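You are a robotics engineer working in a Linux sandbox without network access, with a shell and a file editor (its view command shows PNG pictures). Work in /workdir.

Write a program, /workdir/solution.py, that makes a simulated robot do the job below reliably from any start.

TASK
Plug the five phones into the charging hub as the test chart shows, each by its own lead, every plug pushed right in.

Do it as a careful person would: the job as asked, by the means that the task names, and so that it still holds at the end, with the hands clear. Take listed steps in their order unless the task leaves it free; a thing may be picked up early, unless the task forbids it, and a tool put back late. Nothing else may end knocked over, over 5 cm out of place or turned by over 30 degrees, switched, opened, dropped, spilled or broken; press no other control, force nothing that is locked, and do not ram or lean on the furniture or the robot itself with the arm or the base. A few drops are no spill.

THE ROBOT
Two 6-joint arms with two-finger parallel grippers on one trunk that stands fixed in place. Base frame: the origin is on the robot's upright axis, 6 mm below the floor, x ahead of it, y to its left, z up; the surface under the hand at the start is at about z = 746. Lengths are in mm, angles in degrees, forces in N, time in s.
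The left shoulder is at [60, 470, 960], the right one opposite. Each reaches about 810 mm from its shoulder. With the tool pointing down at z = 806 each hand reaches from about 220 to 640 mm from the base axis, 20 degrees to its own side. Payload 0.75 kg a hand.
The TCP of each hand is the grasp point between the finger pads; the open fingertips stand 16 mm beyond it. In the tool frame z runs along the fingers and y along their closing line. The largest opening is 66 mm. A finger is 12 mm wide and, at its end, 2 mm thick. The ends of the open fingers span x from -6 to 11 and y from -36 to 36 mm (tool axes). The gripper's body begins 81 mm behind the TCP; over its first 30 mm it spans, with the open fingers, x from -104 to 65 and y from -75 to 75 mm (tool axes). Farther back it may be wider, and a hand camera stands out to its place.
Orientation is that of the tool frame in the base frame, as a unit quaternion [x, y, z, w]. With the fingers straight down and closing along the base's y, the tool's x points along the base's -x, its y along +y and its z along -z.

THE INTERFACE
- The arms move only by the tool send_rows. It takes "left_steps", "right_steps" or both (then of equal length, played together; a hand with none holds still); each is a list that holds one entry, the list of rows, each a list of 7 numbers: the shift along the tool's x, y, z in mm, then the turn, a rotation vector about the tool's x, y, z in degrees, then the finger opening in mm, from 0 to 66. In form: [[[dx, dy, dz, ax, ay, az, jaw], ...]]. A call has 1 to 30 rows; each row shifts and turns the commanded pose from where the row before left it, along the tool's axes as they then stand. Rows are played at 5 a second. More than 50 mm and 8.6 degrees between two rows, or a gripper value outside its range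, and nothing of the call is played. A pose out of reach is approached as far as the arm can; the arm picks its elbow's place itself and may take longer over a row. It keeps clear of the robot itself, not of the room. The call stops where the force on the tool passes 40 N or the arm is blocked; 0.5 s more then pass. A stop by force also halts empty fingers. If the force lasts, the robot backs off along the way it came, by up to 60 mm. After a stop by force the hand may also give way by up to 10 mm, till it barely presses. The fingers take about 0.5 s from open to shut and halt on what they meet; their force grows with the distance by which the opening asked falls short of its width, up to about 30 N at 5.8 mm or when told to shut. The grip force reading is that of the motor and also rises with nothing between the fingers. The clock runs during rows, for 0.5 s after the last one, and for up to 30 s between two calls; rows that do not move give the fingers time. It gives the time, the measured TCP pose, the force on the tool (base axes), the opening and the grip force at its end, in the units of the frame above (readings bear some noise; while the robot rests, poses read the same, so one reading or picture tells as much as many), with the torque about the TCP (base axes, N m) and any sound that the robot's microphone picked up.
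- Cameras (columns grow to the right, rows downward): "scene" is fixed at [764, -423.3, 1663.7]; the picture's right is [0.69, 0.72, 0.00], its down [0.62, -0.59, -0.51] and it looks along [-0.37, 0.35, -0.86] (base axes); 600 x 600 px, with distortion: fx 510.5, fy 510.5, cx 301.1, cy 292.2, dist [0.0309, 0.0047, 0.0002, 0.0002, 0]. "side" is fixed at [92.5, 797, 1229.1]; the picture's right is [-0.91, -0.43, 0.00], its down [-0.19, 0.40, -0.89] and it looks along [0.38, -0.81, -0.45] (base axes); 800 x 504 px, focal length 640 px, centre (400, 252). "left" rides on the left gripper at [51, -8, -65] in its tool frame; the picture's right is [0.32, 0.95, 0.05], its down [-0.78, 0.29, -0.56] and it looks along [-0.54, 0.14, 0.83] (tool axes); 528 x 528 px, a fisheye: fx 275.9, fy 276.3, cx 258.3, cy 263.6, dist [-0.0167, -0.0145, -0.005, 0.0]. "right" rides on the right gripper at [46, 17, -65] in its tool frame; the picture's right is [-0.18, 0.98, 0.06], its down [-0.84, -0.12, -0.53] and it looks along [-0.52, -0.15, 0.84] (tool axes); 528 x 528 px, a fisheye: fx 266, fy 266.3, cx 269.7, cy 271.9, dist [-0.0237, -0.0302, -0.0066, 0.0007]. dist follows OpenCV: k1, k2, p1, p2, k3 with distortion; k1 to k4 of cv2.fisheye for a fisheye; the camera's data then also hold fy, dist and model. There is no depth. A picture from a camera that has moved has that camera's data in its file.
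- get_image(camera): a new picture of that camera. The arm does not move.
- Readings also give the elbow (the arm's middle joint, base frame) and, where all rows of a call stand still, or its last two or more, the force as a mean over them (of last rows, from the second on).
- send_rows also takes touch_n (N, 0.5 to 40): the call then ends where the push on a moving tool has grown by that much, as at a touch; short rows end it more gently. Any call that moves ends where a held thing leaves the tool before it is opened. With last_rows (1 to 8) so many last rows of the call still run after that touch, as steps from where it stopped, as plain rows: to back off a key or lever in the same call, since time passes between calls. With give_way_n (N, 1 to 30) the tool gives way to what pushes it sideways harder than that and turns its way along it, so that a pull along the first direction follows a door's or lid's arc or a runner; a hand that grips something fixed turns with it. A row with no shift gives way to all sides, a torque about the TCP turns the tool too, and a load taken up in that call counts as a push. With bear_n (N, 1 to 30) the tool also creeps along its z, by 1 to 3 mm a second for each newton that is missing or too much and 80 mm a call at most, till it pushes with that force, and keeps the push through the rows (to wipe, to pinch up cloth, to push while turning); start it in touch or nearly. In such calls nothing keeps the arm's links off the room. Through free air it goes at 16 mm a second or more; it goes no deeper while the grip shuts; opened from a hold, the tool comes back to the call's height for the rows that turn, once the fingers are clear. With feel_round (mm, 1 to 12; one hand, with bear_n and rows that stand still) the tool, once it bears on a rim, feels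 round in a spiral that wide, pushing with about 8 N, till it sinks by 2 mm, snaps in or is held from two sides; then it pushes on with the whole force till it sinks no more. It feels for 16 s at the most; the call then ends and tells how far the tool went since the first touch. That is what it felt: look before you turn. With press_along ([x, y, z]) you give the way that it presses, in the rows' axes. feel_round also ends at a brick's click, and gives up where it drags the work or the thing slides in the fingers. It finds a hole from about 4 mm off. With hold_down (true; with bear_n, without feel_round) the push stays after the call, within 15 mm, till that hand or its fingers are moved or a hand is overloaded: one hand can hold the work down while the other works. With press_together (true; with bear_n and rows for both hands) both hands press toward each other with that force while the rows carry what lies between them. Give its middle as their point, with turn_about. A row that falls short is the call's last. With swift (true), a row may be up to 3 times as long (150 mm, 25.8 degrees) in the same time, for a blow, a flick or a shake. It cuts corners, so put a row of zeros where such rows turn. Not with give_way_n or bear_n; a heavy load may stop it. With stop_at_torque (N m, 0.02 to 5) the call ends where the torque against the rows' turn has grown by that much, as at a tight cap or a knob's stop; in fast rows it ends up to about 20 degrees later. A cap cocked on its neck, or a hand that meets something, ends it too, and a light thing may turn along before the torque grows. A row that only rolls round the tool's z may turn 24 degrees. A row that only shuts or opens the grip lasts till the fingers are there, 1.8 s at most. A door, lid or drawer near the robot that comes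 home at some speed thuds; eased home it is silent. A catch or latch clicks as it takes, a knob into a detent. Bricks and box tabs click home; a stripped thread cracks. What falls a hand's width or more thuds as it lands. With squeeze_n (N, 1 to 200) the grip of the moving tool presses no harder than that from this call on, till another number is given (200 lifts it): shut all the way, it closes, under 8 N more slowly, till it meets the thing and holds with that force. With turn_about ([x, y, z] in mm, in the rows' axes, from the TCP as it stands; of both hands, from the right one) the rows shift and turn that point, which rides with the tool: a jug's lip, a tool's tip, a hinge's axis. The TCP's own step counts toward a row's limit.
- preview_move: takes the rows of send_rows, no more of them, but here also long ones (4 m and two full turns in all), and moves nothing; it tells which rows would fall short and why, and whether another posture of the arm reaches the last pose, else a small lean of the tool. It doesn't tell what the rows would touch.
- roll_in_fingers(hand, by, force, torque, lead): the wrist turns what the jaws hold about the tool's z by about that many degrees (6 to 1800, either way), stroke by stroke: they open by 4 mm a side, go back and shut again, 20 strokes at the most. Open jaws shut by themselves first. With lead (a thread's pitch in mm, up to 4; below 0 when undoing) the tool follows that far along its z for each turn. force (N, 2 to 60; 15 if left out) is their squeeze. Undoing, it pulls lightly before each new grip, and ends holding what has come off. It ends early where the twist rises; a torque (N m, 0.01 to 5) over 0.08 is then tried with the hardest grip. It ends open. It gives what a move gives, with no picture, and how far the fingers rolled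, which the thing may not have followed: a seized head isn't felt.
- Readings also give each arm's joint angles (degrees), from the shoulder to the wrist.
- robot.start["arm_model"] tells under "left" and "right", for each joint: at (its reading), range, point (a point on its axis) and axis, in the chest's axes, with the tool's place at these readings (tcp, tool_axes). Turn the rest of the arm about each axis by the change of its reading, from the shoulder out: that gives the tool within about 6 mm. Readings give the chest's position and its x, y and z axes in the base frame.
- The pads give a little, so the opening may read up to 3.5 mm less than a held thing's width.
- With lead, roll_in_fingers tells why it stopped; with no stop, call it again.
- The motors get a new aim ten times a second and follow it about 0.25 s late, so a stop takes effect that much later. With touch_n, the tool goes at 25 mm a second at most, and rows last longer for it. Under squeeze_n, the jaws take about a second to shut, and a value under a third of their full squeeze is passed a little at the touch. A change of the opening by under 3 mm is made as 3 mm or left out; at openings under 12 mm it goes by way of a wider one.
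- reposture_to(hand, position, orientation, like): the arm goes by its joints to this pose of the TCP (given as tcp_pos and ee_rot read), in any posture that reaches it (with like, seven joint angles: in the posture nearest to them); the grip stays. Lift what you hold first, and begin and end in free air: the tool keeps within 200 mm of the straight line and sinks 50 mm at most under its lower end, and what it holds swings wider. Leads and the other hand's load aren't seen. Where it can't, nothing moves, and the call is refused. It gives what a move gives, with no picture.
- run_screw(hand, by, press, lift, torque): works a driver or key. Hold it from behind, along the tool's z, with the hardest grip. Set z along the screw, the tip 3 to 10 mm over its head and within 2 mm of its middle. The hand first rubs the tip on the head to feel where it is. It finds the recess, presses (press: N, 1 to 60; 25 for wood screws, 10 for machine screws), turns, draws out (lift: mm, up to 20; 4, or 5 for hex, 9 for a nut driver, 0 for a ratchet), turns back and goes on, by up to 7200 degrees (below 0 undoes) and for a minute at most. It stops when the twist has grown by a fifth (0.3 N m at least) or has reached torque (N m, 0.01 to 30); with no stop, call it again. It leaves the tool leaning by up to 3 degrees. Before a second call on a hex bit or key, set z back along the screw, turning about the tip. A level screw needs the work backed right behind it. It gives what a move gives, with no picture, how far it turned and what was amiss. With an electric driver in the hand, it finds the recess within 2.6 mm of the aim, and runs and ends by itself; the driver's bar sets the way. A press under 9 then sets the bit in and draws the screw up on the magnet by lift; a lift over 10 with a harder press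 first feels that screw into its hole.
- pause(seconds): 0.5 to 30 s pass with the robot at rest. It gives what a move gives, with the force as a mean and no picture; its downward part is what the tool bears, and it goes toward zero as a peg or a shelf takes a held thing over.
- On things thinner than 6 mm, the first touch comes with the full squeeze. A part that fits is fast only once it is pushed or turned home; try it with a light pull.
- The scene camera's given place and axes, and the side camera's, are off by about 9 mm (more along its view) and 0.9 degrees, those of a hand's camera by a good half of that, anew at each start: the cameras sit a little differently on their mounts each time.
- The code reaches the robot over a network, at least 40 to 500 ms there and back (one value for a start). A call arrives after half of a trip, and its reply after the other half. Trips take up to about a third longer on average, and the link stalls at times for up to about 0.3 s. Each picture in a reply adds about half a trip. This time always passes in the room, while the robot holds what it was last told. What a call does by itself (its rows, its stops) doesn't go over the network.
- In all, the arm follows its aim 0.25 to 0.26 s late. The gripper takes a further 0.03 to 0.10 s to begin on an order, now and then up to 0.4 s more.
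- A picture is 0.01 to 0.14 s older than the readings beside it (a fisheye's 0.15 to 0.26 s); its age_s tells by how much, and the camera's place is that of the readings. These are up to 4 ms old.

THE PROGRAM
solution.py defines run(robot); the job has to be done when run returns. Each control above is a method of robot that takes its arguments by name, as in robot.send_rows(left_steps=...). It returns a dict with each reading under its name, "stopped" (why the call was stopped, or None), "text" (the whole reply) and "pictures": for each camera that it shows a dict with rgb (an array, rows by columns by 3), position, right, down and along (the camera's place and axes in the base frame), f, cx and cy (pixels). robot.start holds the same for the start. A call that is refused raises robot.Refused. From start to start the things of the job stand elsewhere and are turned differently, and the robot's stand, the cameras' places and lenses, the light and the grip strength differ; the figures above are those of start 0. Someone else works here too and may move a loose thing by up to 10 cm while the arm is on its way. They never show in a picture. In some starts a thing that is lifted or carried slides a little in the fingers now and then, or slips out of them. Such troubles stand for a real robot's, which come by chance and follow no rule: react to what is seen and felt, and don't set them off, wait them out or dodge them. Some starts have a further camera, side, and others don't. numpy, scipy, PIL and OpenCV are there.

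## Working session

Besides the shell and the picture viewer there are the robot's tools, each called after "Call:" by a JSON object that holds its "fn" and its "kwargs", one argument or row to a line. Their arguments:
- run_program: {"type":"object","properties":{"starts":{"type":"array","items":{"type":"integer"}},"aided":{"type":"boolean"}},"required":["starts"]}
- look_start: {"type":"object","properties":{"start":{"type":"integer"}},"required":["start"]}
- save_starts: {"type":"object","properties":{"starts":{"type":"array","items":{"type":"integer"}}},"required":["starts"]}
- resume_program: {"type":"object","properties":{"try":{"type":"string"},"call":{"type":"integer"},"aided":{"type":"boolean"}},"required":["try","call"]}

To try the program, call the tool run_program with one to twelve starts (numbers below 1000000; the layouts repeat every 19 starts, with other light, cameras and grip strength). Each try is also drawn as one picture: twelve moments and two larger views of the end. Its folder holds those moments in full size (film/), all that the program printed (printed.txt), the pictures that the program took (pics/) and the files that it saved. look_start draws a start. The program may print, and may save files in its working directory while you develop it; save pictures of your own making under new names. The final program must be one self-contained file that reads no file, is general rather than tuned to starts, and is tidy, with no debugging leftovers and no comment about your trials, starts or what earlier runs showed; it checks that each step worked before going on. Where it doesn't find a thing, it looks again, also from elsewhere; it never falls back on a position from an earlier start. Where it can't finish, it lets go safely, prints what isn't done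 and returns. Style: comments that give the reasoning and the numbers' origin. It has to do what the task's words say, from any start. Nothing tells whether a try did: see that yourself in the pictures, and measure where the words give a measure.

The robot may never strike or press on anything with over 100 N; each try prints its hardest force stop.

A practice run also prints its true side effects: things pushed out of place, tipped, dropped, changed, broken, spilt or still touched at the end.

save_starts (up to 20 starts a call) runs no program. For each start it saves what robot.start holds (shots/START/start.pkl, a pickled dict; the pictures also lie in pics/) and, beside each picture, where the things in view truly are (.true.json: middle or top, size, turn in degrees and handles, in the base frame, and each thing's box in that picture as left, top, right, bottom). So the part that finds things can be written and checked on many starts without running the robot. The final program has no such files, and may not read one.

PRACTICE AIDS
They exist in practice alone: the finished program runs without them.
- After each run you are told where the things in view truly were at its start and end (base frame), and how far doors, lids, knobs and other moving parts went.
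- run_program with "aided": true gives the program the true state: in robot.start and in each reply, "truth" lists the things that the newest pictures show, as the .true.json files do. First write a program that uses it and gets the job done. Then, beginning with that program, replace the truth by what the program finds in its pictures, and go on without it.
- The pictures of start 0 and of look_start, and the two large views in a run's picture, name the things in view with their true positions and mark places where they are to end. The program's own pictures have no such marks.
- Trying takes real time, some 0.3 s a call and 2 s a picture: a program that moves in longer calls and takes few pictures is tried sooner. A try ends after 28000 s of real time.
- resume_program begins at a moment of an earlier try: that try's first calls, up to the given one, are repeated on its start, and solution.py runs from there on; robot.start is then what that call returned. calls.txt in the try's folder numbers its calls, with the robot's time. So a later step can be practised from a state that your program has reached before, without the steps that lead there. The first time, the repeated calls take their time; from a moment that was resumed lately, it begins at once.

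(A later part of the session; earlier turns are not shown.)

```bash
cd /workdir && wc -l src/*.py && cat build.sh && cat src/70_job.py
```

```text
    97 src/00_head.py
   298 src/10_arm.py
   285 src/20_view.py
   211 src/30_ports.py
    70 src/40_chart.py
   347 src/50_plugs.py
   167 src/60_looking.py
   717 src/70_job.py
  2192 total
#!/bin/bash
# usage: build.sh [extra files...]  -> development build;  build.sh final -> final program
cd /workdir
if [ "$1" = final ]; then cat src/*.py | grep -v '#DBG' > solution.py; else cat src/*.py "$@" dev/harness.py > solution.py; fi
python3 -m py_compile solution.py
# ---------------------------------------------------------------- the job

# How far in front of its port a held plug is measured: there its tip shows against something plain.
STANDOFF = {"wide": 22.0, "slim": 48.0}
ALOFT = 110.0       # carried this high, a plug passes over the cables that arch down from the phones
OPEN_BENCH = [290, -470], [600, 470]        # least and greatest x and y at which a cable is let go: well on the bench
# Where to try in turn after meeting the rim (across, up). A nose goes in from up to about 1 mm off.
RETRIES = [(0, 0), (0, 0.9), (0, -0.9), (1.2, 0), (-1.2, 0), (0, 2), (0, -2)]
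# One round of wiggling for each newton of push: force ahead, left and up, and torque about the upright (N m).
WIGGLE = np.array([[1, 0.3 * y, 0.35 * z, 0, 0, 0.025 * z] for y, z in
                   [(1, 0), (1, 1), (0, 1), (-1, 1), (-1, 0), (-1, -1), (0, -1), (1, -1), (0, 0), (0, 0)]])


class Plug:
    """One end of a lead and the port it belongs in."""

    def __init__(self, colour, shape, port):
        self.colour, self.hue, self.shape, self.port = colour, HUES[colour], shape, port
        self.name = f"the {shape.kind} {colour} plug"
        self.mate = self.centre = self.shade = None
        self.yaw = self.gap = 0.0
        self.begun = self.dragged = self.unruly = False
        self.failures = self.rolls = 0
        self.misses = []                        # where a grip on it or its cable has failed
        self.under = collections.Counter()      # by how many crossings its lead lies under that of another plug

    @property
    def seated(self):
        return self.port.filled

    def seated_centre(self):
        return self.port.centre - self.port.axes[:, 0] * self.shape.length / 2

    def whereabouts(self):
        return next(place for place in (self.centre, self.mate.centre, self.port.centre) if place is not None)

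    def misses_at(self, place):
        return sum(np.linalg.norm(place - miss) < 15 for miss in self.misses)

    def likeness(self, sighting):
        """How well a sighting suits this plug by outline, shade and place; below 0 it is something else."""
        gain = (sighting.fits[self.shape].overlap - 0.52) / 0.02 - 2 * self.misses_at(sighting.centre)
        gain -= (np.log(sighting.shade / self.shade) / (0.15 if self.hue == "white" else 0.35)) ** 2
        if self.centre is not None:
            gain -= min(np.linalg.norm(sighting.centre - self.centre) / (120 if self.dragged else 50), 3.0) ** 2
        return gain

    def seen_as(self, sighting):
        _, self.centre, self.yaw = sighting.fits[self.shape]
        self.dragged = False


def ranked(options):
    """Of (merit, choice) pairs, the possible choices from the best down."""
    return (choice for merit, choice in sorted(options, key=lambda option: -option[0]) if merit > -np.inf)


def pair_up(plugs, sightings):
    """Which sighting is which plug, for those that have one."""
    gains = np.array([[max(plug.likeness(one), 0.0) for one in sightings] for plug in plugs])
    return {plugs[i]: sightings[j] for i, j in zip(*linear_sum_assignment(-gains)) if gains[i, j] > 0}


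def strongest(sightings, count):
    """The places where most pictures agree on a plug, each with its best fits and its median shade."""
    places = []
    while sightings and len(places) < count:
        groups = [[other for other in sightings if np.linalg.norm(other.centre - one.centre) < 10] for one in sightings]
        group = max(groups, key=lambda group: sum((one.overlap - 0.5) ** 3 for one in group))
        fits = {shape: max((one.fits[shape] for one in group), key=lambda fit: fit.overlap) for shape in group[0].fits}
        places.append(Sighting(fits, np.median([one.shade for one in group])))
        sightings = [one for one in sightings if one not in group]
    return [place for place in places if place.overlap > 0.64]


class Job(Workshop):
    def __init__(self, robot):
        super().__init__(robot)
        self.plugs, self.shapes = [], []
        self.taken = self.hold = None       # the plug in hand as it was picked up, and as it was last seen

    # -------- finding plugs

    def on_bench(self, point):
        return np.r_[point[:2], self.bench.z + LYING]

    def plan(self, view, centre, reach):
        return Plan(view, self.on_bench(centre), reach, self.station.solids())

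    def look_down(self, target, yaw, distance, tilt=0):
        """From as steeply above as can be, and along `yaw` if possible, so that a plug hides nothing beside it."""
        radial = sorted((np.arctan2(*(target - arm.chain.points[1])[1::-1]) for arm in self.arms), key=abs)
        for farther, leans in ((0, (-10, 0)), (50, (-10, 0)), (0, (10, 20)), (50, (10, 20, 30, 40))):
            view = self.look_at(target, distance + farther, 15, [yaw, yaw / 2, 0.0] + radial, np.add(leans, tilt))
            if view:
                return view
        return None

    def sweep(self, first):
        """Pictures that between them cover the bench round the station, the nearest to `first` first."""
        spots = [self.station.at(x, side * y, LYING) for side in (1, -1) for x, y in
                 ((-110, 60), (-90, 200), (10, 210), (-50, 350), (80, 300), (190, 300), (60, 440), (200, 440), (120, 560))]
        for spot in sorted(spots, key=lambda spot: np.linalg.norm(spot - first)):
            view = abs(spot[1]) < 560 and self.look_down(spot, 0.0, 230)
            if view:
                yield self.plan(view, spot, 170)

    def take_stock(self):
        """Find all ten plugs while they lie free. Of two colourless ones the brighter is the white one."""
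        white = np.mean([arm.lens.white[1] / arm.lens.wood[1] for arm in self.arms])
        for plug in self.plugs:
            plug.shade = 1.05 * white * LEAD_COLOURS[plug.colour][1]
        plans = (self.plan(view, view.eye + 200 * view.axes[:, 2], 220) for view in self.bench.views[:2 * len(SURVEY)])
        further = self.sweep(self.station.at(200, 0, 0))
        sightings, found = {hue: [] for hue in HUES.values()}, {}
        while plans:
            for plan in plans:
                for hue, seen in sightings.items():
                    seen += plan.sightings(self.shapes, hue)
            found = {}
            for hue, seen in sightings.items():
                alike = [plug for plug in self.plugs if plug.hue == hue]
                found |= pair_up(alike, strongest(seen, len(alike)))
            plans = list(itertools.islice(further, len(found) < len(self.plugs)))
        for plug, sighting in found.items():
            print('stock', plug.name, sighting.centre, round(sighting.overlap, 2), round(float(sighting.shade / plug.shade), 2))  #DBG
            plug.seen_as(sighting)
            plug.shade = sighting.shade

    def note_crossings(self):
        for arm in self.arms:
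            views = [view for view in self.bench.views if view.side == arm.side]
            for *hues, place in crossings(views, self.station.at(50, 330 * arm.sign, LYING), self.station.solids()):
                upper, lower = (min((plug for plug in self.plugs if plug.hue == hue),
                                    key=lambda plug: np.linalg.norm(plug.whereabouts() - place)) for hue in hues)
                print('NOTE crossing', upper.colour, 'over', lower.colour, place)  #DBG
                for high, low in itertools.product((upper, upper.mate), (lower, lower.mate)):
                    low.under[high] += 1
                    high.under[low] -= 1

    def spot(self, plug, plan):
        """The plug's sighting in this picture, if it has one. Notes on the way where those like it lie."""
        sightings = plan.sightings(self.shapes, plug.hue)
        found = pair_up([other for other in self.plugs if other.hue == plug.hue and not other.seated], sightings)
        print('spot', plug in found, [(*(round(f.overlap, 2) for f in o.fits.values()), round(float(o.shade / plug.shade), 2), *o.centre[:2].round().tolist(), round(np.degrees(o.fits[plug.shape].yaw))) for o in sightings])  #DBG
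        for other, sighting in found.items():
            if other is not plug and sighting.overlap > SURE:
                other.seen_as(sighting)
        return found.get(plug)

    def close_in(self, plug):
        """Go from where the plug was last seen to a picture from right above it; None if it is not there."""
        sure = None
        for turned, tilt in ((0.0, 0), (0.8, 20), (-0.8, 20)):      # a cable may hide it from one side
            for _ in range(3):
                target, roughly = plug.centre, plug.dragged
                view = self.look_down(target, *((turned, 230) if roughly else (plug.yaw + turned, 165)), tilt)
                plan = view and self.plan(view, target, 180)
                sighting = plan and self.spot(plug, plan)
                if not sighting:
                    break
                plug.seen_as(sighting)
                if np.linalg.norm(plug.centre - target) < 30 and not roughly:
                    return plan
                sure = plan if sighting.overlap > SURE else None
        return sure

    def find(self, plug):
        """A fresh picture of the plug, wherever it lies now; None if it is nowhere to be seen on the bench."""
        if plug.centre is not None and (plan := self.close_in(plug)):
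            return plan
        last, unsure = plug.centre, []
        for wide in self.sweep(plug.whereabouts()):
            sighting = self.spot(plug, wide)
            if sighting and sighting.overlap > SURE:
                plug.seen_as(sighting)
                return self.close_in(plug) or wide
            unsure += [sighting] if sighting else []
        for sighting in sorted(unsure, key=plug.likeness, reverse=True)[:3]:
            plug.seen_as(sighting)
            if plan := self.close_in(plug):
                return plan
        plug.centre = last
        return None

    # -------- planning

    def grasp(self, arm, shape, centre, yaw, lean, twist=0, roll=0):
        """Tool pose that takes a lying plug by its sides with the fingertips on the bench, and the hold it gives.

        Angles in degrees. Closing, the fingers turn the plug through a small `twist` or `roll`.
        """
        R = tool_axes(yaw + np.radians(twist), np.radians(lean), np.radians(roll))
        tips = (FINGER[:4] + [0, shape.width / 2 + 3, 0])
        tips = np.r_[tips, tips * [1, -1, 1]] @ R.T
        p = np.r_[centre[:2] - tips.mean(0)[:2], centre[2] - LYING - tips[:, 2].min()]
        middle = (centre + (shape.height / 2 - LYING) * UP - p) @ R * [1, 0, 1]
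        return p, R, Hold(arm, shape, middle, tool_axes(np.pi * (abs(twist) > 90), np.radians(lean)).T)

    def room_at_port(self, hold, port):
        """The arm's room for pushing the plug in as it is held; below 0 if that cannot be done."""
        poses = [hold.at_port(port, [x, 0, 0]) for x in (-STANDOFF[port.kind], hold.shape.nose + 4)]
        fingertip = ((FINGER[:4] - hold.centre) @ hold.axes)[:, 0].max()
        lean = np.degrees(np.arctan2(hold.axes[2, 0], -hold.axes[0, 0]))
        if not 8 < lean < 48 or fingertip > hold.shape.length / 2 - 2 or self.clearance(*poses[0], 30) < 2:
            return -90.0
        return min(hold.arm.chain.room(*pose) for pose in poses)

    def ease(self, arm, p, R, jaw):
        """The room for coming down to this pose, from 0 to 1; far below 0 if out of reach or too near the station."""
        gap = min(self.clearance(p + height * UP, R, jaw) for height in (0, 30, 60))
        room = -90.0 if gap < 3 else min(arm.chain.room(p + height * UP, R) for height in (0, 40))
        return -np.inf if room < 1.5 else (min(room, 8) + min(gap, 8)) / 16

    def merit(self, p, R, hold, lean=31, twist=0, roll=0):
        """How good a grasp is: 1 with ample room and the hand square to the plug at its usual lean."""
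        return self.ease(hold.arm, p, R, hold.shape.width + 12) - abs(lean - 31) / 80 - (abs(twist) + abs(roll)) / 27

    def direct_grasp(self, plug):
        """The best grasp after which the same hand can push the plug in; None if there is none."""
        options = []
        for arm, lean in itertools.product(self.arms, (31, 25, 37, 19, 13)):
            room = self.room_at_port(self.grasp(arm, plug.shape, plug.centre, plug.yaw, lean)[2], plug.port)
            for twist in (0, 10, -10, 20, -20) if room > 5 else ():
                grasp = self.grasp(arm, plug.shape, plug.centre, plug.yaw, lean, twist)
                options.append((self.merit(*grasp, lean, twist) + min(room, 12) / 16, grasp))
        return next(ranked(options), None)

    def resting_places(self, plug, hold, roll=0):
        """Where this hand can lay the plug so that a direct grasp follows, the handiest first.

        Gives the plug's middle and yaw there and the tool's pose, which may be rolled about the plug (degrees).
        """
        # The cable will trail toward `bend`. Pushed back on itself it rears up and twists the plug; a plug that has
        # given trouble is therefore drawn well away from its other end.
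        mate, options = plug.mate, []
        bend, length, care = plug.centre - 200 * heading(plug.yaw)[:, 0], 200, 1
        if plug.unruly and mate.centre is not None:
            end = mate.port if mate.seated else mate
            bend, length, care = end.centre - 100 * heading(end.yaw)[:, 0], 300, 4
        for x, y, yaw in itertools.product(range(290, 600, 30), range(-450, 460, 30), np.radians(range(-75, 76, 25))):
            centre = self.on_bench([x, y])
            local = self.station.local(centre)
            in_front = abs(local[1]) < 170 and local[0] > -85      # seated plugs stand out 45 mm from the hub
            taut = mate.seated and np.linalg.norm(centre - mate.port.centre) > 330
            if not in_front and not taut and self.station.clearance(centre[None]) > 55:
                trail = centre - bend
                buckle = 55 * abs(wrap(yaw - np.arctan2(trail[1], trail[0]))) + max(0, length - np.linalg.norm(trail))
                effort = (np.linalg.norm(centre - plug.centre) + 0.7 * np.linalg.norm(centre - plug.port.centre)
                          + care * buckle + 25 * yaw ** 2)
                options.append((-effort, (centre, yaw)))
        takers = [(arm, lean) for arm in self.arms for lean in (31, 19)
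                  if self.room_at_port(self.grasp(arm, plug.shape, plug.centre, 0.0, lean)[2], plug.port) > 5]
        for centre, yaw in ranked(options):
            # Rolled, the lower finger needs room to open.
< truncated lines 271-434 >
...)

    def carry(self, plug, p, R, height):
        """Round the front of the rack and the hub, so that the trailing cable is not laid over them."""
        arm, station, mate = self.hold.arm, self.station, plug.mate
        hub, rack = station.boxes()[:2, 1]
        here, there = station.local(arm.p), station.local(p)
        posts = [(x, side * y) for side in (1, -1) for x, y in ((5, rack[1] + 30), (-70, hub[1] + 10))]
        by = [station.at(x, y, 0) for x, y in sorted(posts, key=lambda post: post[1] * np.sign(there[1] - here[1]))
              if min(here[1], there[1]) < y < max(here[1], there[1])
              and x < here[0] + (there[0] - here[0]) * (y - here[1]) / (there[1] - here[1])]
        if not mate.seated and mate.centre is not None:
            behind = mate.centre - self.on_bench(p)
            mate.centre = self.on_bench(p) + behind * min(1.0, 400 / np.linalg.norm(behind))       # the cable's reach
            mate.dragged = True
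        self.travel(arm, p, R, height, by, step=22)
        if arm.width < 4:
            raise Trouble(f"{plug.name} slipped out of the fingers")

    def let_go(self):
        arm, self.hold = self.hold.arm, None
        arm.relax()
        arm.grip(max(arm.width + 11, 18))
        arm.move(arm.p + 15 * UP - 25 * arm.R[:, 2], arm.R, step=12)

    def put_down(self, plug):
        """On bare wood. A plug held by its faces is tilted well past its tipping point, so that it falls flat."""
        hold, arm = self.taken, self.hold.arm
        rolls = [0]
        if arm.width < plug.shape.width - 1.5:
            plug.rolls += 1             # the cable's twist may roll it back; then two tilts the other way are due
            rolls = np.array([-48, -40, 48, 40, 0]) * (-1) ** (plug.rolls // 2)
        for roll in rolls:
            places = list(itertools.islice(self.resting_places(plug, hold, roll), 40))
            if places:
                break
        else:
            raise Trouble(f"there is no place to lay {plug.name} down")
        self.carry(plug, places[0][2] + 60 * UP, places[0][3], 70)
        view = arm.look()
        rgb = blur(view.rgb.astype(np.float32), 0.7)
        maps = hue_maps(rgb, view.lens, wood=local_wood(rgb, view.lens, view.unblocked()))
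        bare = np.where(view.unblocked(), maps["wood"] + 0.7 * maps[plug.hue], np.float32(0.8))
        bare = [view.sample(bare, plane_grid(centre, *heading(yaw).T[:2], 30, 24, 1.0)).mean() for centre, yaw, *_ in places]
        centre, yaw, p, R = places[np.argmax(np.array(bare) - 0.001 * np.arange(len(places)))]
        print('NOTE put down', plug.name, centre, round(np.degrees(yaw)), roll, round(float(max(bare)), 2))  #DBG
        self.carry(plug, p + 12 * UP, R, 0)
        arm.move(p, R, step=6, free=False)
        plug.centre, plug.yaw, plug.unruly = centre, yaw, True      # should it have to be laid down once more
        self.let_go()

    def tip_in(self, port):
        arm = self.hold.arm
        return (arm.p + arm.R @ self.hold.tip - port.centre) @ port.axes

    def line_up(self, port, across):
        """Bring the tip into the port's mouth. The joints stick, so a miss is mended by a fresh run-up."""
        hold, aim = self.hold, np.array(across, float)
        for allowed in (0.6, 0.7, 0.8, 1.0, np.inf):
            hold.arm.move(*hold.at_port(port, [-12, *aim]), step=5)
            hold.arm.move(*hold.at_port(port, [-1.3, *aim]), step=2.5)
            miss = self.tip_in(port)[1:] - across
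            print('   lined', self.tip_in(port))  #DBG
            if np.abs(miss).max() < allowed:
                return
            aim -= 0.5 * miss

    def bear(self, port, tip, loads, lead):
        """With the tip at this place, exert loads given in the port's axes; gives where the tip has got to."""
        hold = self.hold
        hold.arm.press(*hold.at_port(port, tip), hold.tip, (loads.reshape(-1, 3) @ port.axes.T).reshape(-1, 6), lead)
        print('   push', round(loads[0, 0]), self.tip_in(port), hold.arm.force @ port.axes, hold.arm.width)  #DBG
        return self.tip_in(port)

    def push(self, port, across):
        """Push ever harder along the port's axis, till the plug has snapped in and goes no farther.

        The arm's friction leaves side forces of some newtons that cannot be felt but jam the nose; wiggling
        takes them through zero.
        """
        arm, home = self.hold.arm, self.hold.shape.nose
        lead, snaps = arm.order - arm.q, arm.snaps
        mouth = [2.5, *across]
        tip = self.bear(port, mouth, 0 * WIGGLE[-2:], lead)
        depths = [tip[0]]
        for force in (3, 6, 9, 12, 15, 18, 21, 24, 27, 30):
            snapped = arm.snaps > snaps
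            # Against the rim, the tip gives less than a millimetre from 3 to 12 N; a harder push would buckle there.
            on_rim = force > 12 and not snapped and depths[-1] - depths[1] < 0.14 * force
            if on_rim or tip[0] > home + 4 or np.linalg.norm(tip[1:] - across) > 4:
                break
            loads = force * WIGGLE[0 if force > 6 and not snapped else -2:]
            tip = self.bear(port, tip if tip[0] > 1.7 else mouth, loads, lead)
            depths.append(tip[0])
            if snapped and depths[-1] - depths[-2] < 0.5:
                break

    def withdraw(self, port):
        """Straight back out, pulling harder if the nose sticks."""
        arm = self.hold.arm
        arm.relax()
        for force in (4, 8, 12, 17, 23):
            if self.tip_in(port)[0] > 3 and arm.width > 4:
                self.bear(port, self.tip_in(port), -force * WIGGLE[-2:], arm.at_ease() - arm.q)
        arm.move(*self.hold.at_port(port, [-STANDOFF[port.kind], *np.clip(self.tip_in(port)[1:], -3, 3)]), step=4)

    def seat(self, plug, across):
        """Push, and let go if the plug was heard to snap in; else draw back."""
        arm, snaps = self.hold.arm, self.hold.arm.snaps
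        try:
            self.push(plug.port, across)
        finally:
            plug.port.filled = arm.snaps > snaps
        if plug.seated:
            arm.asides.append(np.clip(self.tip_in(plug.port)[1], -2, 2))
            self.let_go()
        else:
            print('NOTE missed', plug.name, across, self.tip_in(plug.port))  #DBG
            self.withdraw(plug.port)
        return plug.seated

    def insert(self, plug):
        port, arm = plug.port, self.hold.arm
        # When the arm sets off from rest, its soft first joint trails the others, and the tip by about 0.6 mm.
        aside = sum(arm.asides) / (len(arm.asides) + 0.4) + 0.6 * arm.sign
        for across in np.add(RETRIES, [aside, 0]):
            measured, clarity = self.hold.measured(arm.look(), plug.hue)
            if clarity > CLEAR:
                self.hold = measured
            elif plug.failures < 2:
                raise Trouble(f"{plug.name} cannot be made out between the fingers")
            slid = np.linalg.norm(self.hold.centre - self.taken.centre) > 6
            if slid or not plug.shape.square_in(arm) or self.room_at_port(self.hold, port) < 1.5:
                raise Trouble(f"{plug.name} has shifted in the fingers")
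            self.line_up(port, across)
            if self.seat(plug, across):
                return
        port.doubtful = True
        raise Trouble(f"{plug.name} does not go into {port.name}")

    def push_again(self, plug, gap):
        """Grip a plug that stands partly out of its port, and push it home. The farther out, the more it droops."""
        port = plug.port
        plug.centre = plug.seated_centre() + port.axes @ [-gap, 0, LYING - plug.shape.height / 2 - 0.12 * gap ** 2]
        plug.yaw = port.yaw
        grasp = self.direct_grasp(plug)
        if not grasp:
            raise Trouble(f"{plug.name} cannot be gripped at {port.name}")
        self.travel(grasp[2].arm, grasp[0] + 24 * UP, grasp[1], height=110, jaw=1)
        self.take(plug, grasp, 7.0, 7.0)
        if gap > 3:
            self.withdraw(port)
        if gap > 3 or not self.seat(plug, self.tip_in(port)[1:]):
            self.insert(plug)

    def connect(self, plug):
        """Pick the plug up and push it in; if no hand can do both, first bring it where and how one can."""
        port, gap, plug.gap = plug.port, plug.gap, 0.0
        if gap:
            return self.push_again(plug, gap)
        if port.doubtful:
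            port.doubtful = False
            self.remap_port(port, [])
        for _ in range(5):
            plan = self.find(plug)
            if not plan:
                self.haul(plug)
                raise Trouble(f"{plug.name} was not found")
            direct = self.direct_grasp(plug)
            grasp = direct or self.fetching_grasp(plug)
            misses, cramped = plug.misses_at(plug.centre), self.station.clearance(plug.centre[None]) < 30
            if not grasp or misses + cramped > 1:
                if not (cramped and misses < 3 and self.nudge(plug)):
                    self.haul(plug)
            elif self.pick(plug, grasp, plan) and direct:
                self.carry(plug, *self.hold.at_port(port, [-STANDOFF[port.kind], 0, 0]), ALOFT)
                return self.insert(plug)
            else:
                self.put_down(plug)
        raise Trouble(f"{plug.name} does not stay where it can be taken")

    def recover(self, plug):
        """After a mishap: lay down what is still held, and lift the hands."""
        if self.hold:
            arm = self.hold.arm
            plug.centre = self.on_bench(arm.p + arm.R @ self.hold.centre)
            plug.yaw = np.arctan2(*(arm.R @ self.hold.axes)[1::-1, 0])
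            plug.dragged, plug.unruly = arm.width < 4, True
            try:
                if not (plug.seated or plug.dragged):
                    if np.linalg.norm(self.tip_in(plug.port)) < 12:
                        self.withdraw(plug.port)
                    self.put_down(plug)
            finally:
                if self.hold:
                    self.let_go()
        for arm in self.arms:
            if arm.p[2] < self.bench.z + 40:
                arm.move(arm.p + 35 * UP, arm.R, step=12)

    def check(self, plug):
        """Look whether a plug is still right in, for a cable that was caught since may have drawn it out."""
        port, gaps = plug.port, []
        for swing, lean in ((0, 0), (-35, 10), (35, 10), (0, 25)):
            yaws = port.yaw + np.radians(swing + np.array([0, 10, -10]))
            view = self.look_at(plug.seated_centre(), 125, 22, yaws, (lean, lean + 10, lean + 20))
            if view:
                home = Hold(None, plug.shape, (plug.seated_centre() - view.tcp) @ view.tool, view.tool.T @ port.axes)
                seen, clarity = home.measured(view, plug.hue, in_port=True)
                # A picture fixes the sight line well and the distance poorly; the port's height settles that.
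                line = view.tcp + view.tool @ seen.centre - view.eye
                middle = view.eye + line * (port.centre[2] - view.eye[2]) / line[2]
                print('gap', plug.name, (plug.seated_centre() - middle) @ port.axes)  #DBG
                if clarity > CLEAR:
                    gaps.append((plug.seated_centre() - middle) @ port.axes[:, 0])
                    if gaps[-1] < 1.0:          # as near to flush as a picture can tell
                        return
        if len(gaps) > 1:
            port.filled, plug.gap = False, np.median(gaps)
        else:
            view = self.view_port(port, 0)
            port.filled = not view or port.sight(view, [3, 3])[1] < PLAIN
            plug.centre, plug.dragged = self.on_bench(port.centre - 120 * port.axes[:, 0]), True
        plug.failures += not plug.seated
        print('NOTE check', plug.name, plug.seated, gaps)  #DBG

    # -------- the whole

    def prepare(self):
        self.calibrate()
        self.find_station()
        self.map_ports()
        self.shapes = [Shape(self.station.hub[0]), Shape(self.station.phones[0])]
        for colour, *ports in self.read_wiring():
            wide, slim = (Plug(colour, shape, port) for shape, port in zip(self.shapes, ports))
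            wide.mate, slim.mate = slim, wide
            self.plugs += [wide, slim]
        self.take_stock()
        self.note_crossings()

    def urgency(self, plug):
        """Of the lead, then of this end of it.

        Lead by lead, as a half-plugged one arches over its neighbours; the uppermost first, as one lifted from
        under another gets hooked in it; and else from the middle outward.
        """
        if plug.centre is None:
            return -100 - 30 * plug.failures, 0
        side, mate = np.sign(self.station.local(plug.centre)[1]), plug.mate
        wide, slim = (plug, mate) if plug.shape.kind == "wide" else (mate, plug)
        covered = any(count > 0 and not other.seated for other, count in plug.under.items())
        lead = 45 * (plug.begun or mate.begun) - 12 * covered - side * self.station.local(wide.port.centre)[1] / 50
        # Carried across its own other end, a plug twists the cable, which then rolls or rears up.
        across_mate = not mate.seated and mate.centre is not None and side * (
            (plug.centre - mate.centre) @ (heading(plug.yaw) + heading(mate.yaw))[:, 1]) > 0
        # A phone's cable would hang in the way to a hub port right below it.
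        in_the_way = any(abs((port.centre - slim.port.centre) @ port.axes[:, 1]) < 20
                         for port in self.station.hub if not port.filled)
        return (lead - 5 * in_the_way - 30 * (plug.failures // 2),
                -int(across_mate and not plug.begun) - 2 * (in_the_way and plug is slim))

    def open_ends(self):
        return [plug for plug in self.plugs if not plug.seated and plug.failures < 8]

    def work(self):
        while self.open_ends():
            plug = max(self.open_ends(), key=self.urgency)
            snapshot(self); print('=====', plug.name)  #DBG
            for step in (self.connect, self.recover, self.recover):
                try:
                    step(plug)
                    break
                except Trouble as trouble:
                    print(f"Trying again: {trouble}.")
            plug.failures += not plug.seated
            if not self.open_ends():
                snapshot(self); print('===== check')  #DBG
                for plug in sorted(self.plugs, key=lambda plug: plug.port.centre[1]):
                    if plug.seated:
                        self.check(plug)


def run(robot):
    job = Job(robot)
    try:
        job.prepare()
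        job.work()
    except Trouble as trouble:
        print(f"Stopping: {trouble}.")
    for arm in job.arms:
        try:
            job.park(arm)
        except Trouble as trouble:
            print(f"Not parked: {trouble}.")
    left = [plug.name for plug in job.plugs if not plug.seated]
    if left or not job.plugs:
        print("Not plugged in: " + (", ".join(left) or "any lead") + ".")
    else:
        print("All five phones are plugged in as the chart shows.")
```

```bash
cd /workdir && sed -n 268,437p src/70_job.py
```

```text
                self.arms, (45, 40, 30, 20, 10, 0, -10, -20, -30), (0, 13, -13, 26, -26), (0, 180), (0, 11, -11)):
            grasp = self.grasp(arm, plug.shape, plug.centre, plug.yaw, lean, twist + flip, roll)
            options.append((self.merit(*grasp, lean, twist, roll) - 0.2 * bool(flip), grasp))
        best = itertools.islice(ranked(options), 8)
        return next((grasp for grasp in best if next(self.resting_places(plug, grasp[2]), None)), None)

    def hauling_grasp(self, plug, strands, origin, shift):
        """Of these places on its cable, the one by which the plug can be drawn farthest along `shift`.

        Gives the place, the cable's yaw, the arm, its pose and where the hand is to go; None if none will do.
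        """
        options, way = [], unit(shift)
        for place, yaw in strands:
            run = self.on_bench(np.clip((place + shift)[:2], *OPEN_BENCH)) - place
            ahead, aside = (place - origin) @ way, abs(cross(way, place - origin)[2])
            if run @ way > 40:
                options.append((min(ahead, 150) - aside / 2 + run @ way - 100 * plug.misses_at(place), (place, yaw, run)))
        for place, yaw, run in ranked(options):
            for roll, lean, arm, flip in itertools.product((0, 11, -11), (0, 15, -15, 30), self.arms, (0, 180)):
                p, R, _ = self.grasp(arm, self.shapes[1], place, yaw, lean, flip, roll)
                if all(self.ease(arm, end, R, 15) > 0.7 for end in (p, p + run)):
                    return place, yaw, arm, p, R, p + run
        return None

    # -------- handling

    @staticmethod
    def finger_gaps(plug, plan):
        """How far to the plug's left and right a fingertip may come down without enclosing a neighbour."""
        axes, gaps = heading(plug.yaw), []
        for outward in (axes[:, 1], -axes[:, 1]):
            points = plane_grid(plug.centre + (plug.shape.width / 2 + 9) * outward, outward, axes[:, 0], 6, 7, 1.0)
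            bare = cv2.remap(plan.maps["wood"] + 1 - plan.known, plan.cells(points).astype(np.float32), None, cv2.INTER_LINEAR)
            free = 3 + np.r_[bare.mean(0)[1:] < 0.75, True].argmax()
            gaps.append(np.clip(free / 2 - 1, 3.0, 6.0))
        return gaps

    @staticmethod
    def shut_on(arm, p, R, axes, opening, play, **options):
        """Come straight down to p, at most `play` mm off across the axes, and shut; False if the way is barred."""
        arm.grip(opening, rows=1)
        aim = p.copy()
        for _ in range(3):
            arm.move(aim + 11 * UP, R, step=6)
            miss = (arm.p - p) @ axes[:, :2]
            print('   above', (arm.p - p) @ axes)  #DBG
            better = aim - 0.6 * axes[:, :2] @ miss
            if abs(miss[0]) < 2.5 and abs(miss[1]) < play or arm.chain.room(better - 3 * UP, R) < 0:
                break
            aim = better
            arm.move(aim + 22 * UP, R, step=10)
        for _ in range(3):
            aim[2] -= 1.0
            arm.move(aim, R, step=4, free=False)
            high = arm.p[2] - p[2]
            if not 1.0 < high < CABLE + 2:
                break
        if high > CABLE + 2:
            # A finger stands on a neighbouring plug. Opening draws that aside.
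            print('NOTE blocked', (arm.p - p) @ axes, arm.force)  #DBG
            arm.grip(opening + 16, rows=5)
            return False
        arm.grip(0, rows=5, **options)
        print('   shut', (arm.p - p) @ axes, arm.width)  #DBG
        return True

    def take(self, plug, grasp, left=5.0, right=5.0):
        """Grip the plug; True if it is held fit for pushing: not tilted, and not just by its upper half."""
        p, R, hold = grasp
        arm, shape, axes = hold.arm, plug.shape, heading(plug.yaw)
        p = p + axes[:, 1] * (left - right) / 2
        opening = shape.width + left + right + 18 * abs(R[:, 1] @ axes[:, 0])
        if not self.shut_on(arm, p, R, axes, opening, 0.4 * min(left, right)):
            arm.move(p + 35 * UP, R, step=12)
            raise Trouble(f"{plug.name} is hemmed in")
        other_end = plug.mate.shape.square_in(arm) and not plug.mate.seated
        if other_end or not shape.height - 2.4 < arm.width < np.hypot(shape.width, shape.height):
            if other_end:
                plug.centre, plug.mate.centre = plug.mate.centre, plug.centre
            arm.grip(max(opening, arm.width + 4))
            arm.move(p + 35 * UP, R, step=12)
            raise Trouble(f"{plug.name} was not gripped cleanly")
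        hold.centre += (p - arm.p) @ R * [1, 0, 1]
        self.taken = self.hold = hold
        plug.begun = True
        return shape.square_in(arm) and arm.p[2] - p[2] < 2.5

    def pick(self, plug, grasp, plan):
        p, R, hold = grasp
        left, right = self.finger_gaps(plug, plan)
        plug.misses.append(plug.centre)     # unless all goes well
        # The fingers come down shut and open only just above the plug, so that no arching cable gets between them.
        self.travel(hold.arm, p + heading(plug.yaw) @ [0, (left - right) / 2, 24], R, height=80, jaw=1)
        below = self.plan(hold.arm.look(), plug.centre, 0)
        middle = np.s_[Plan.HALF + 2:-Plan.HALF - 2, Plan.HALF + 2:-Plan.HALF - 2]
        print('pick', hold.arm.side, 'gaps', left, right, 'hue', np.array([below.maps[plug.hue][middle].mean(), below.known[middle].mean()]), 'z', R[:, 2] @ heading(plug.yaw), 'q', np.degrees(hold.arm.q).round())  #DBG
        if below.maps["wood"][middle].mean() > 0.7:
            raise Trouble(f"{plug.name} has been moved")
        flat = self.take(plug, grasp, left, right)
        hold.arm.move(p + 35 * UP, R, step=12)
        plug.misses.pop()
        return flat

    def nudge(self, plug):
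        """With the shut fingertips, push a plug sideways clear of the station; False if they find no room there."""
        way = max(np.outer([1, -1], heading(plug.yaw)[:, 1]),
                  key=lambda way: self.station.clearance((plug.centre + 20 * way)[None]))
        behind, run, options = plug.centre - (plug.shape.width / 2 + 2.5) * way, 45 * way, []
        for arm, yaw, lean, roll in itertools.product(self.arms, range(-90, 91, 15), (0, 20, 35), range(-30, 31, 15)):
            R = tool_axes(*np.radians([yaw, lean, roll]))
            tips = FINGER[:4:2] @ R.T
            p = behind - np.r_[tips.mean(0)[:2], tips[:, 2].min() + LYING - 1]
            options.append((min(self.ease(arm, end, R, 0) for end in (p, p + run)) - lean / 300, (arm, p, R)))
        for arm, p, R in ranked(options):
            plug.misses.append(plug.centre)
            self.travel(arm, p + 24 * UP, R, height=80, jaw=1)
            arm.move(p, R, step=4, free=False)
            print('   down', arm.p - p, arm.force, R[:, 2])  #DBG
            arm.move(p + run, R, step=5, free=False)
            print('NOTE nudge', plug.name, plug.centre, run, arm.p - p, arm.force)  #DBG
            arm.move(p + run + 35 * UP, R, step=12)
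            return True
        return False

    def haul(self, plug):
        """By its cable, draw a plug that cannot be seen or gripped toward the open bench beside the hub."""
        origin = self.on_bench(plug.whereabouts())
        shift = 150 * unit(self.station.at(0, np.copysign(340, self.station.local(origin)[1]), LYING) - origin)
        for wide in self.sweep(origin + shift):
            choice = self.hauling_grasp(plug, wide.strands(plug.hue, plug.shade), origin, shift)
            # Seen from right above, a cable that arches off the bench shows in its true place.
            view = choice and self.look_down(choice[0], 0.0, 165)
            choice = view and self.hauling_grasp(plug, self.plan(view, choice[0], 0).strands(plug.hue, plug.shade), origin, shift)
            if choice:
                break
        else:
            raise Trouble(f"the cable of {plug.name} cannot be got hold of")
        place, yaw, arm, p, R, goal = choice
        print('NOTE haul', plug.name, origin, place, round(np.degrees(yaw)), goal, arm.side)  #DBG
        plug.misses.append(place)           # unless all goes well
        self.travel(arm, p + 24 * UP, R, height=80, jaw=1)
        try:
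            # Gripped this lightly, the cable slides through the fingers before it pulls a plug out of a port.
            if self.shut_on(arm, p, R, heading(yaw), 15, 2.5, squeeze_n=2) and CABLE - 1 < arm.width < CABLE + 2:
                self.travel(arm, goal + 5 * UP, R, height=80, step=12)
                print('   hauled', arm.width)  #DBG
                plug.misses.pop()
                plug.centre, plug.begun = origin + 0.8 * (goal - p), True
                plug.dragged = plug.mate.dragged = True
        finally:
            arm.grip(15, squeeze_n=200)
            arm.move(arm.p + 35 * UP, R, step=12)

    def carry(self, plug, p, R, height):
        """Round the front of the rack and the hub, so that the trailing cable is not laid over them."""
        arm, station, mate = self.hold.arm, self.station, plug.mate
        hub, rack = station.boxes()[:2, 1]
        here, there = station.local(arm.p), station.local(p)
        posts = [(x, side * y) for side in (1, -1) for x, y in ((5, rack[1] + 30), (-70, hub[1] + 10))]
        by = [station.at(x, y, 0) for x, y in sorted(posts, key=lambda post: post[1] * np.sign(there[1] - here[1]))
              if min(here[1], there[1]) < y < max(here[1], there[1])
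              and x < here[0] + (there[0] - here[0]) * (y - here[1]) / (there[1] - here[1])]
        if not mate.seated and mate.centre is not None:
            behind = mate.centre - self.on_bench(p)
            mate.centre = self.on_bench(p) + behind * min(1.0, 400 / np.linalg.norm(behind))       # the cable's reach
            mate.dragged = True
        self.travel(arm, p, R, height, by, step=22)
        if arm.width < 4:
            raise Trouble(f"{plug.name} slipped out of the fingers")
```

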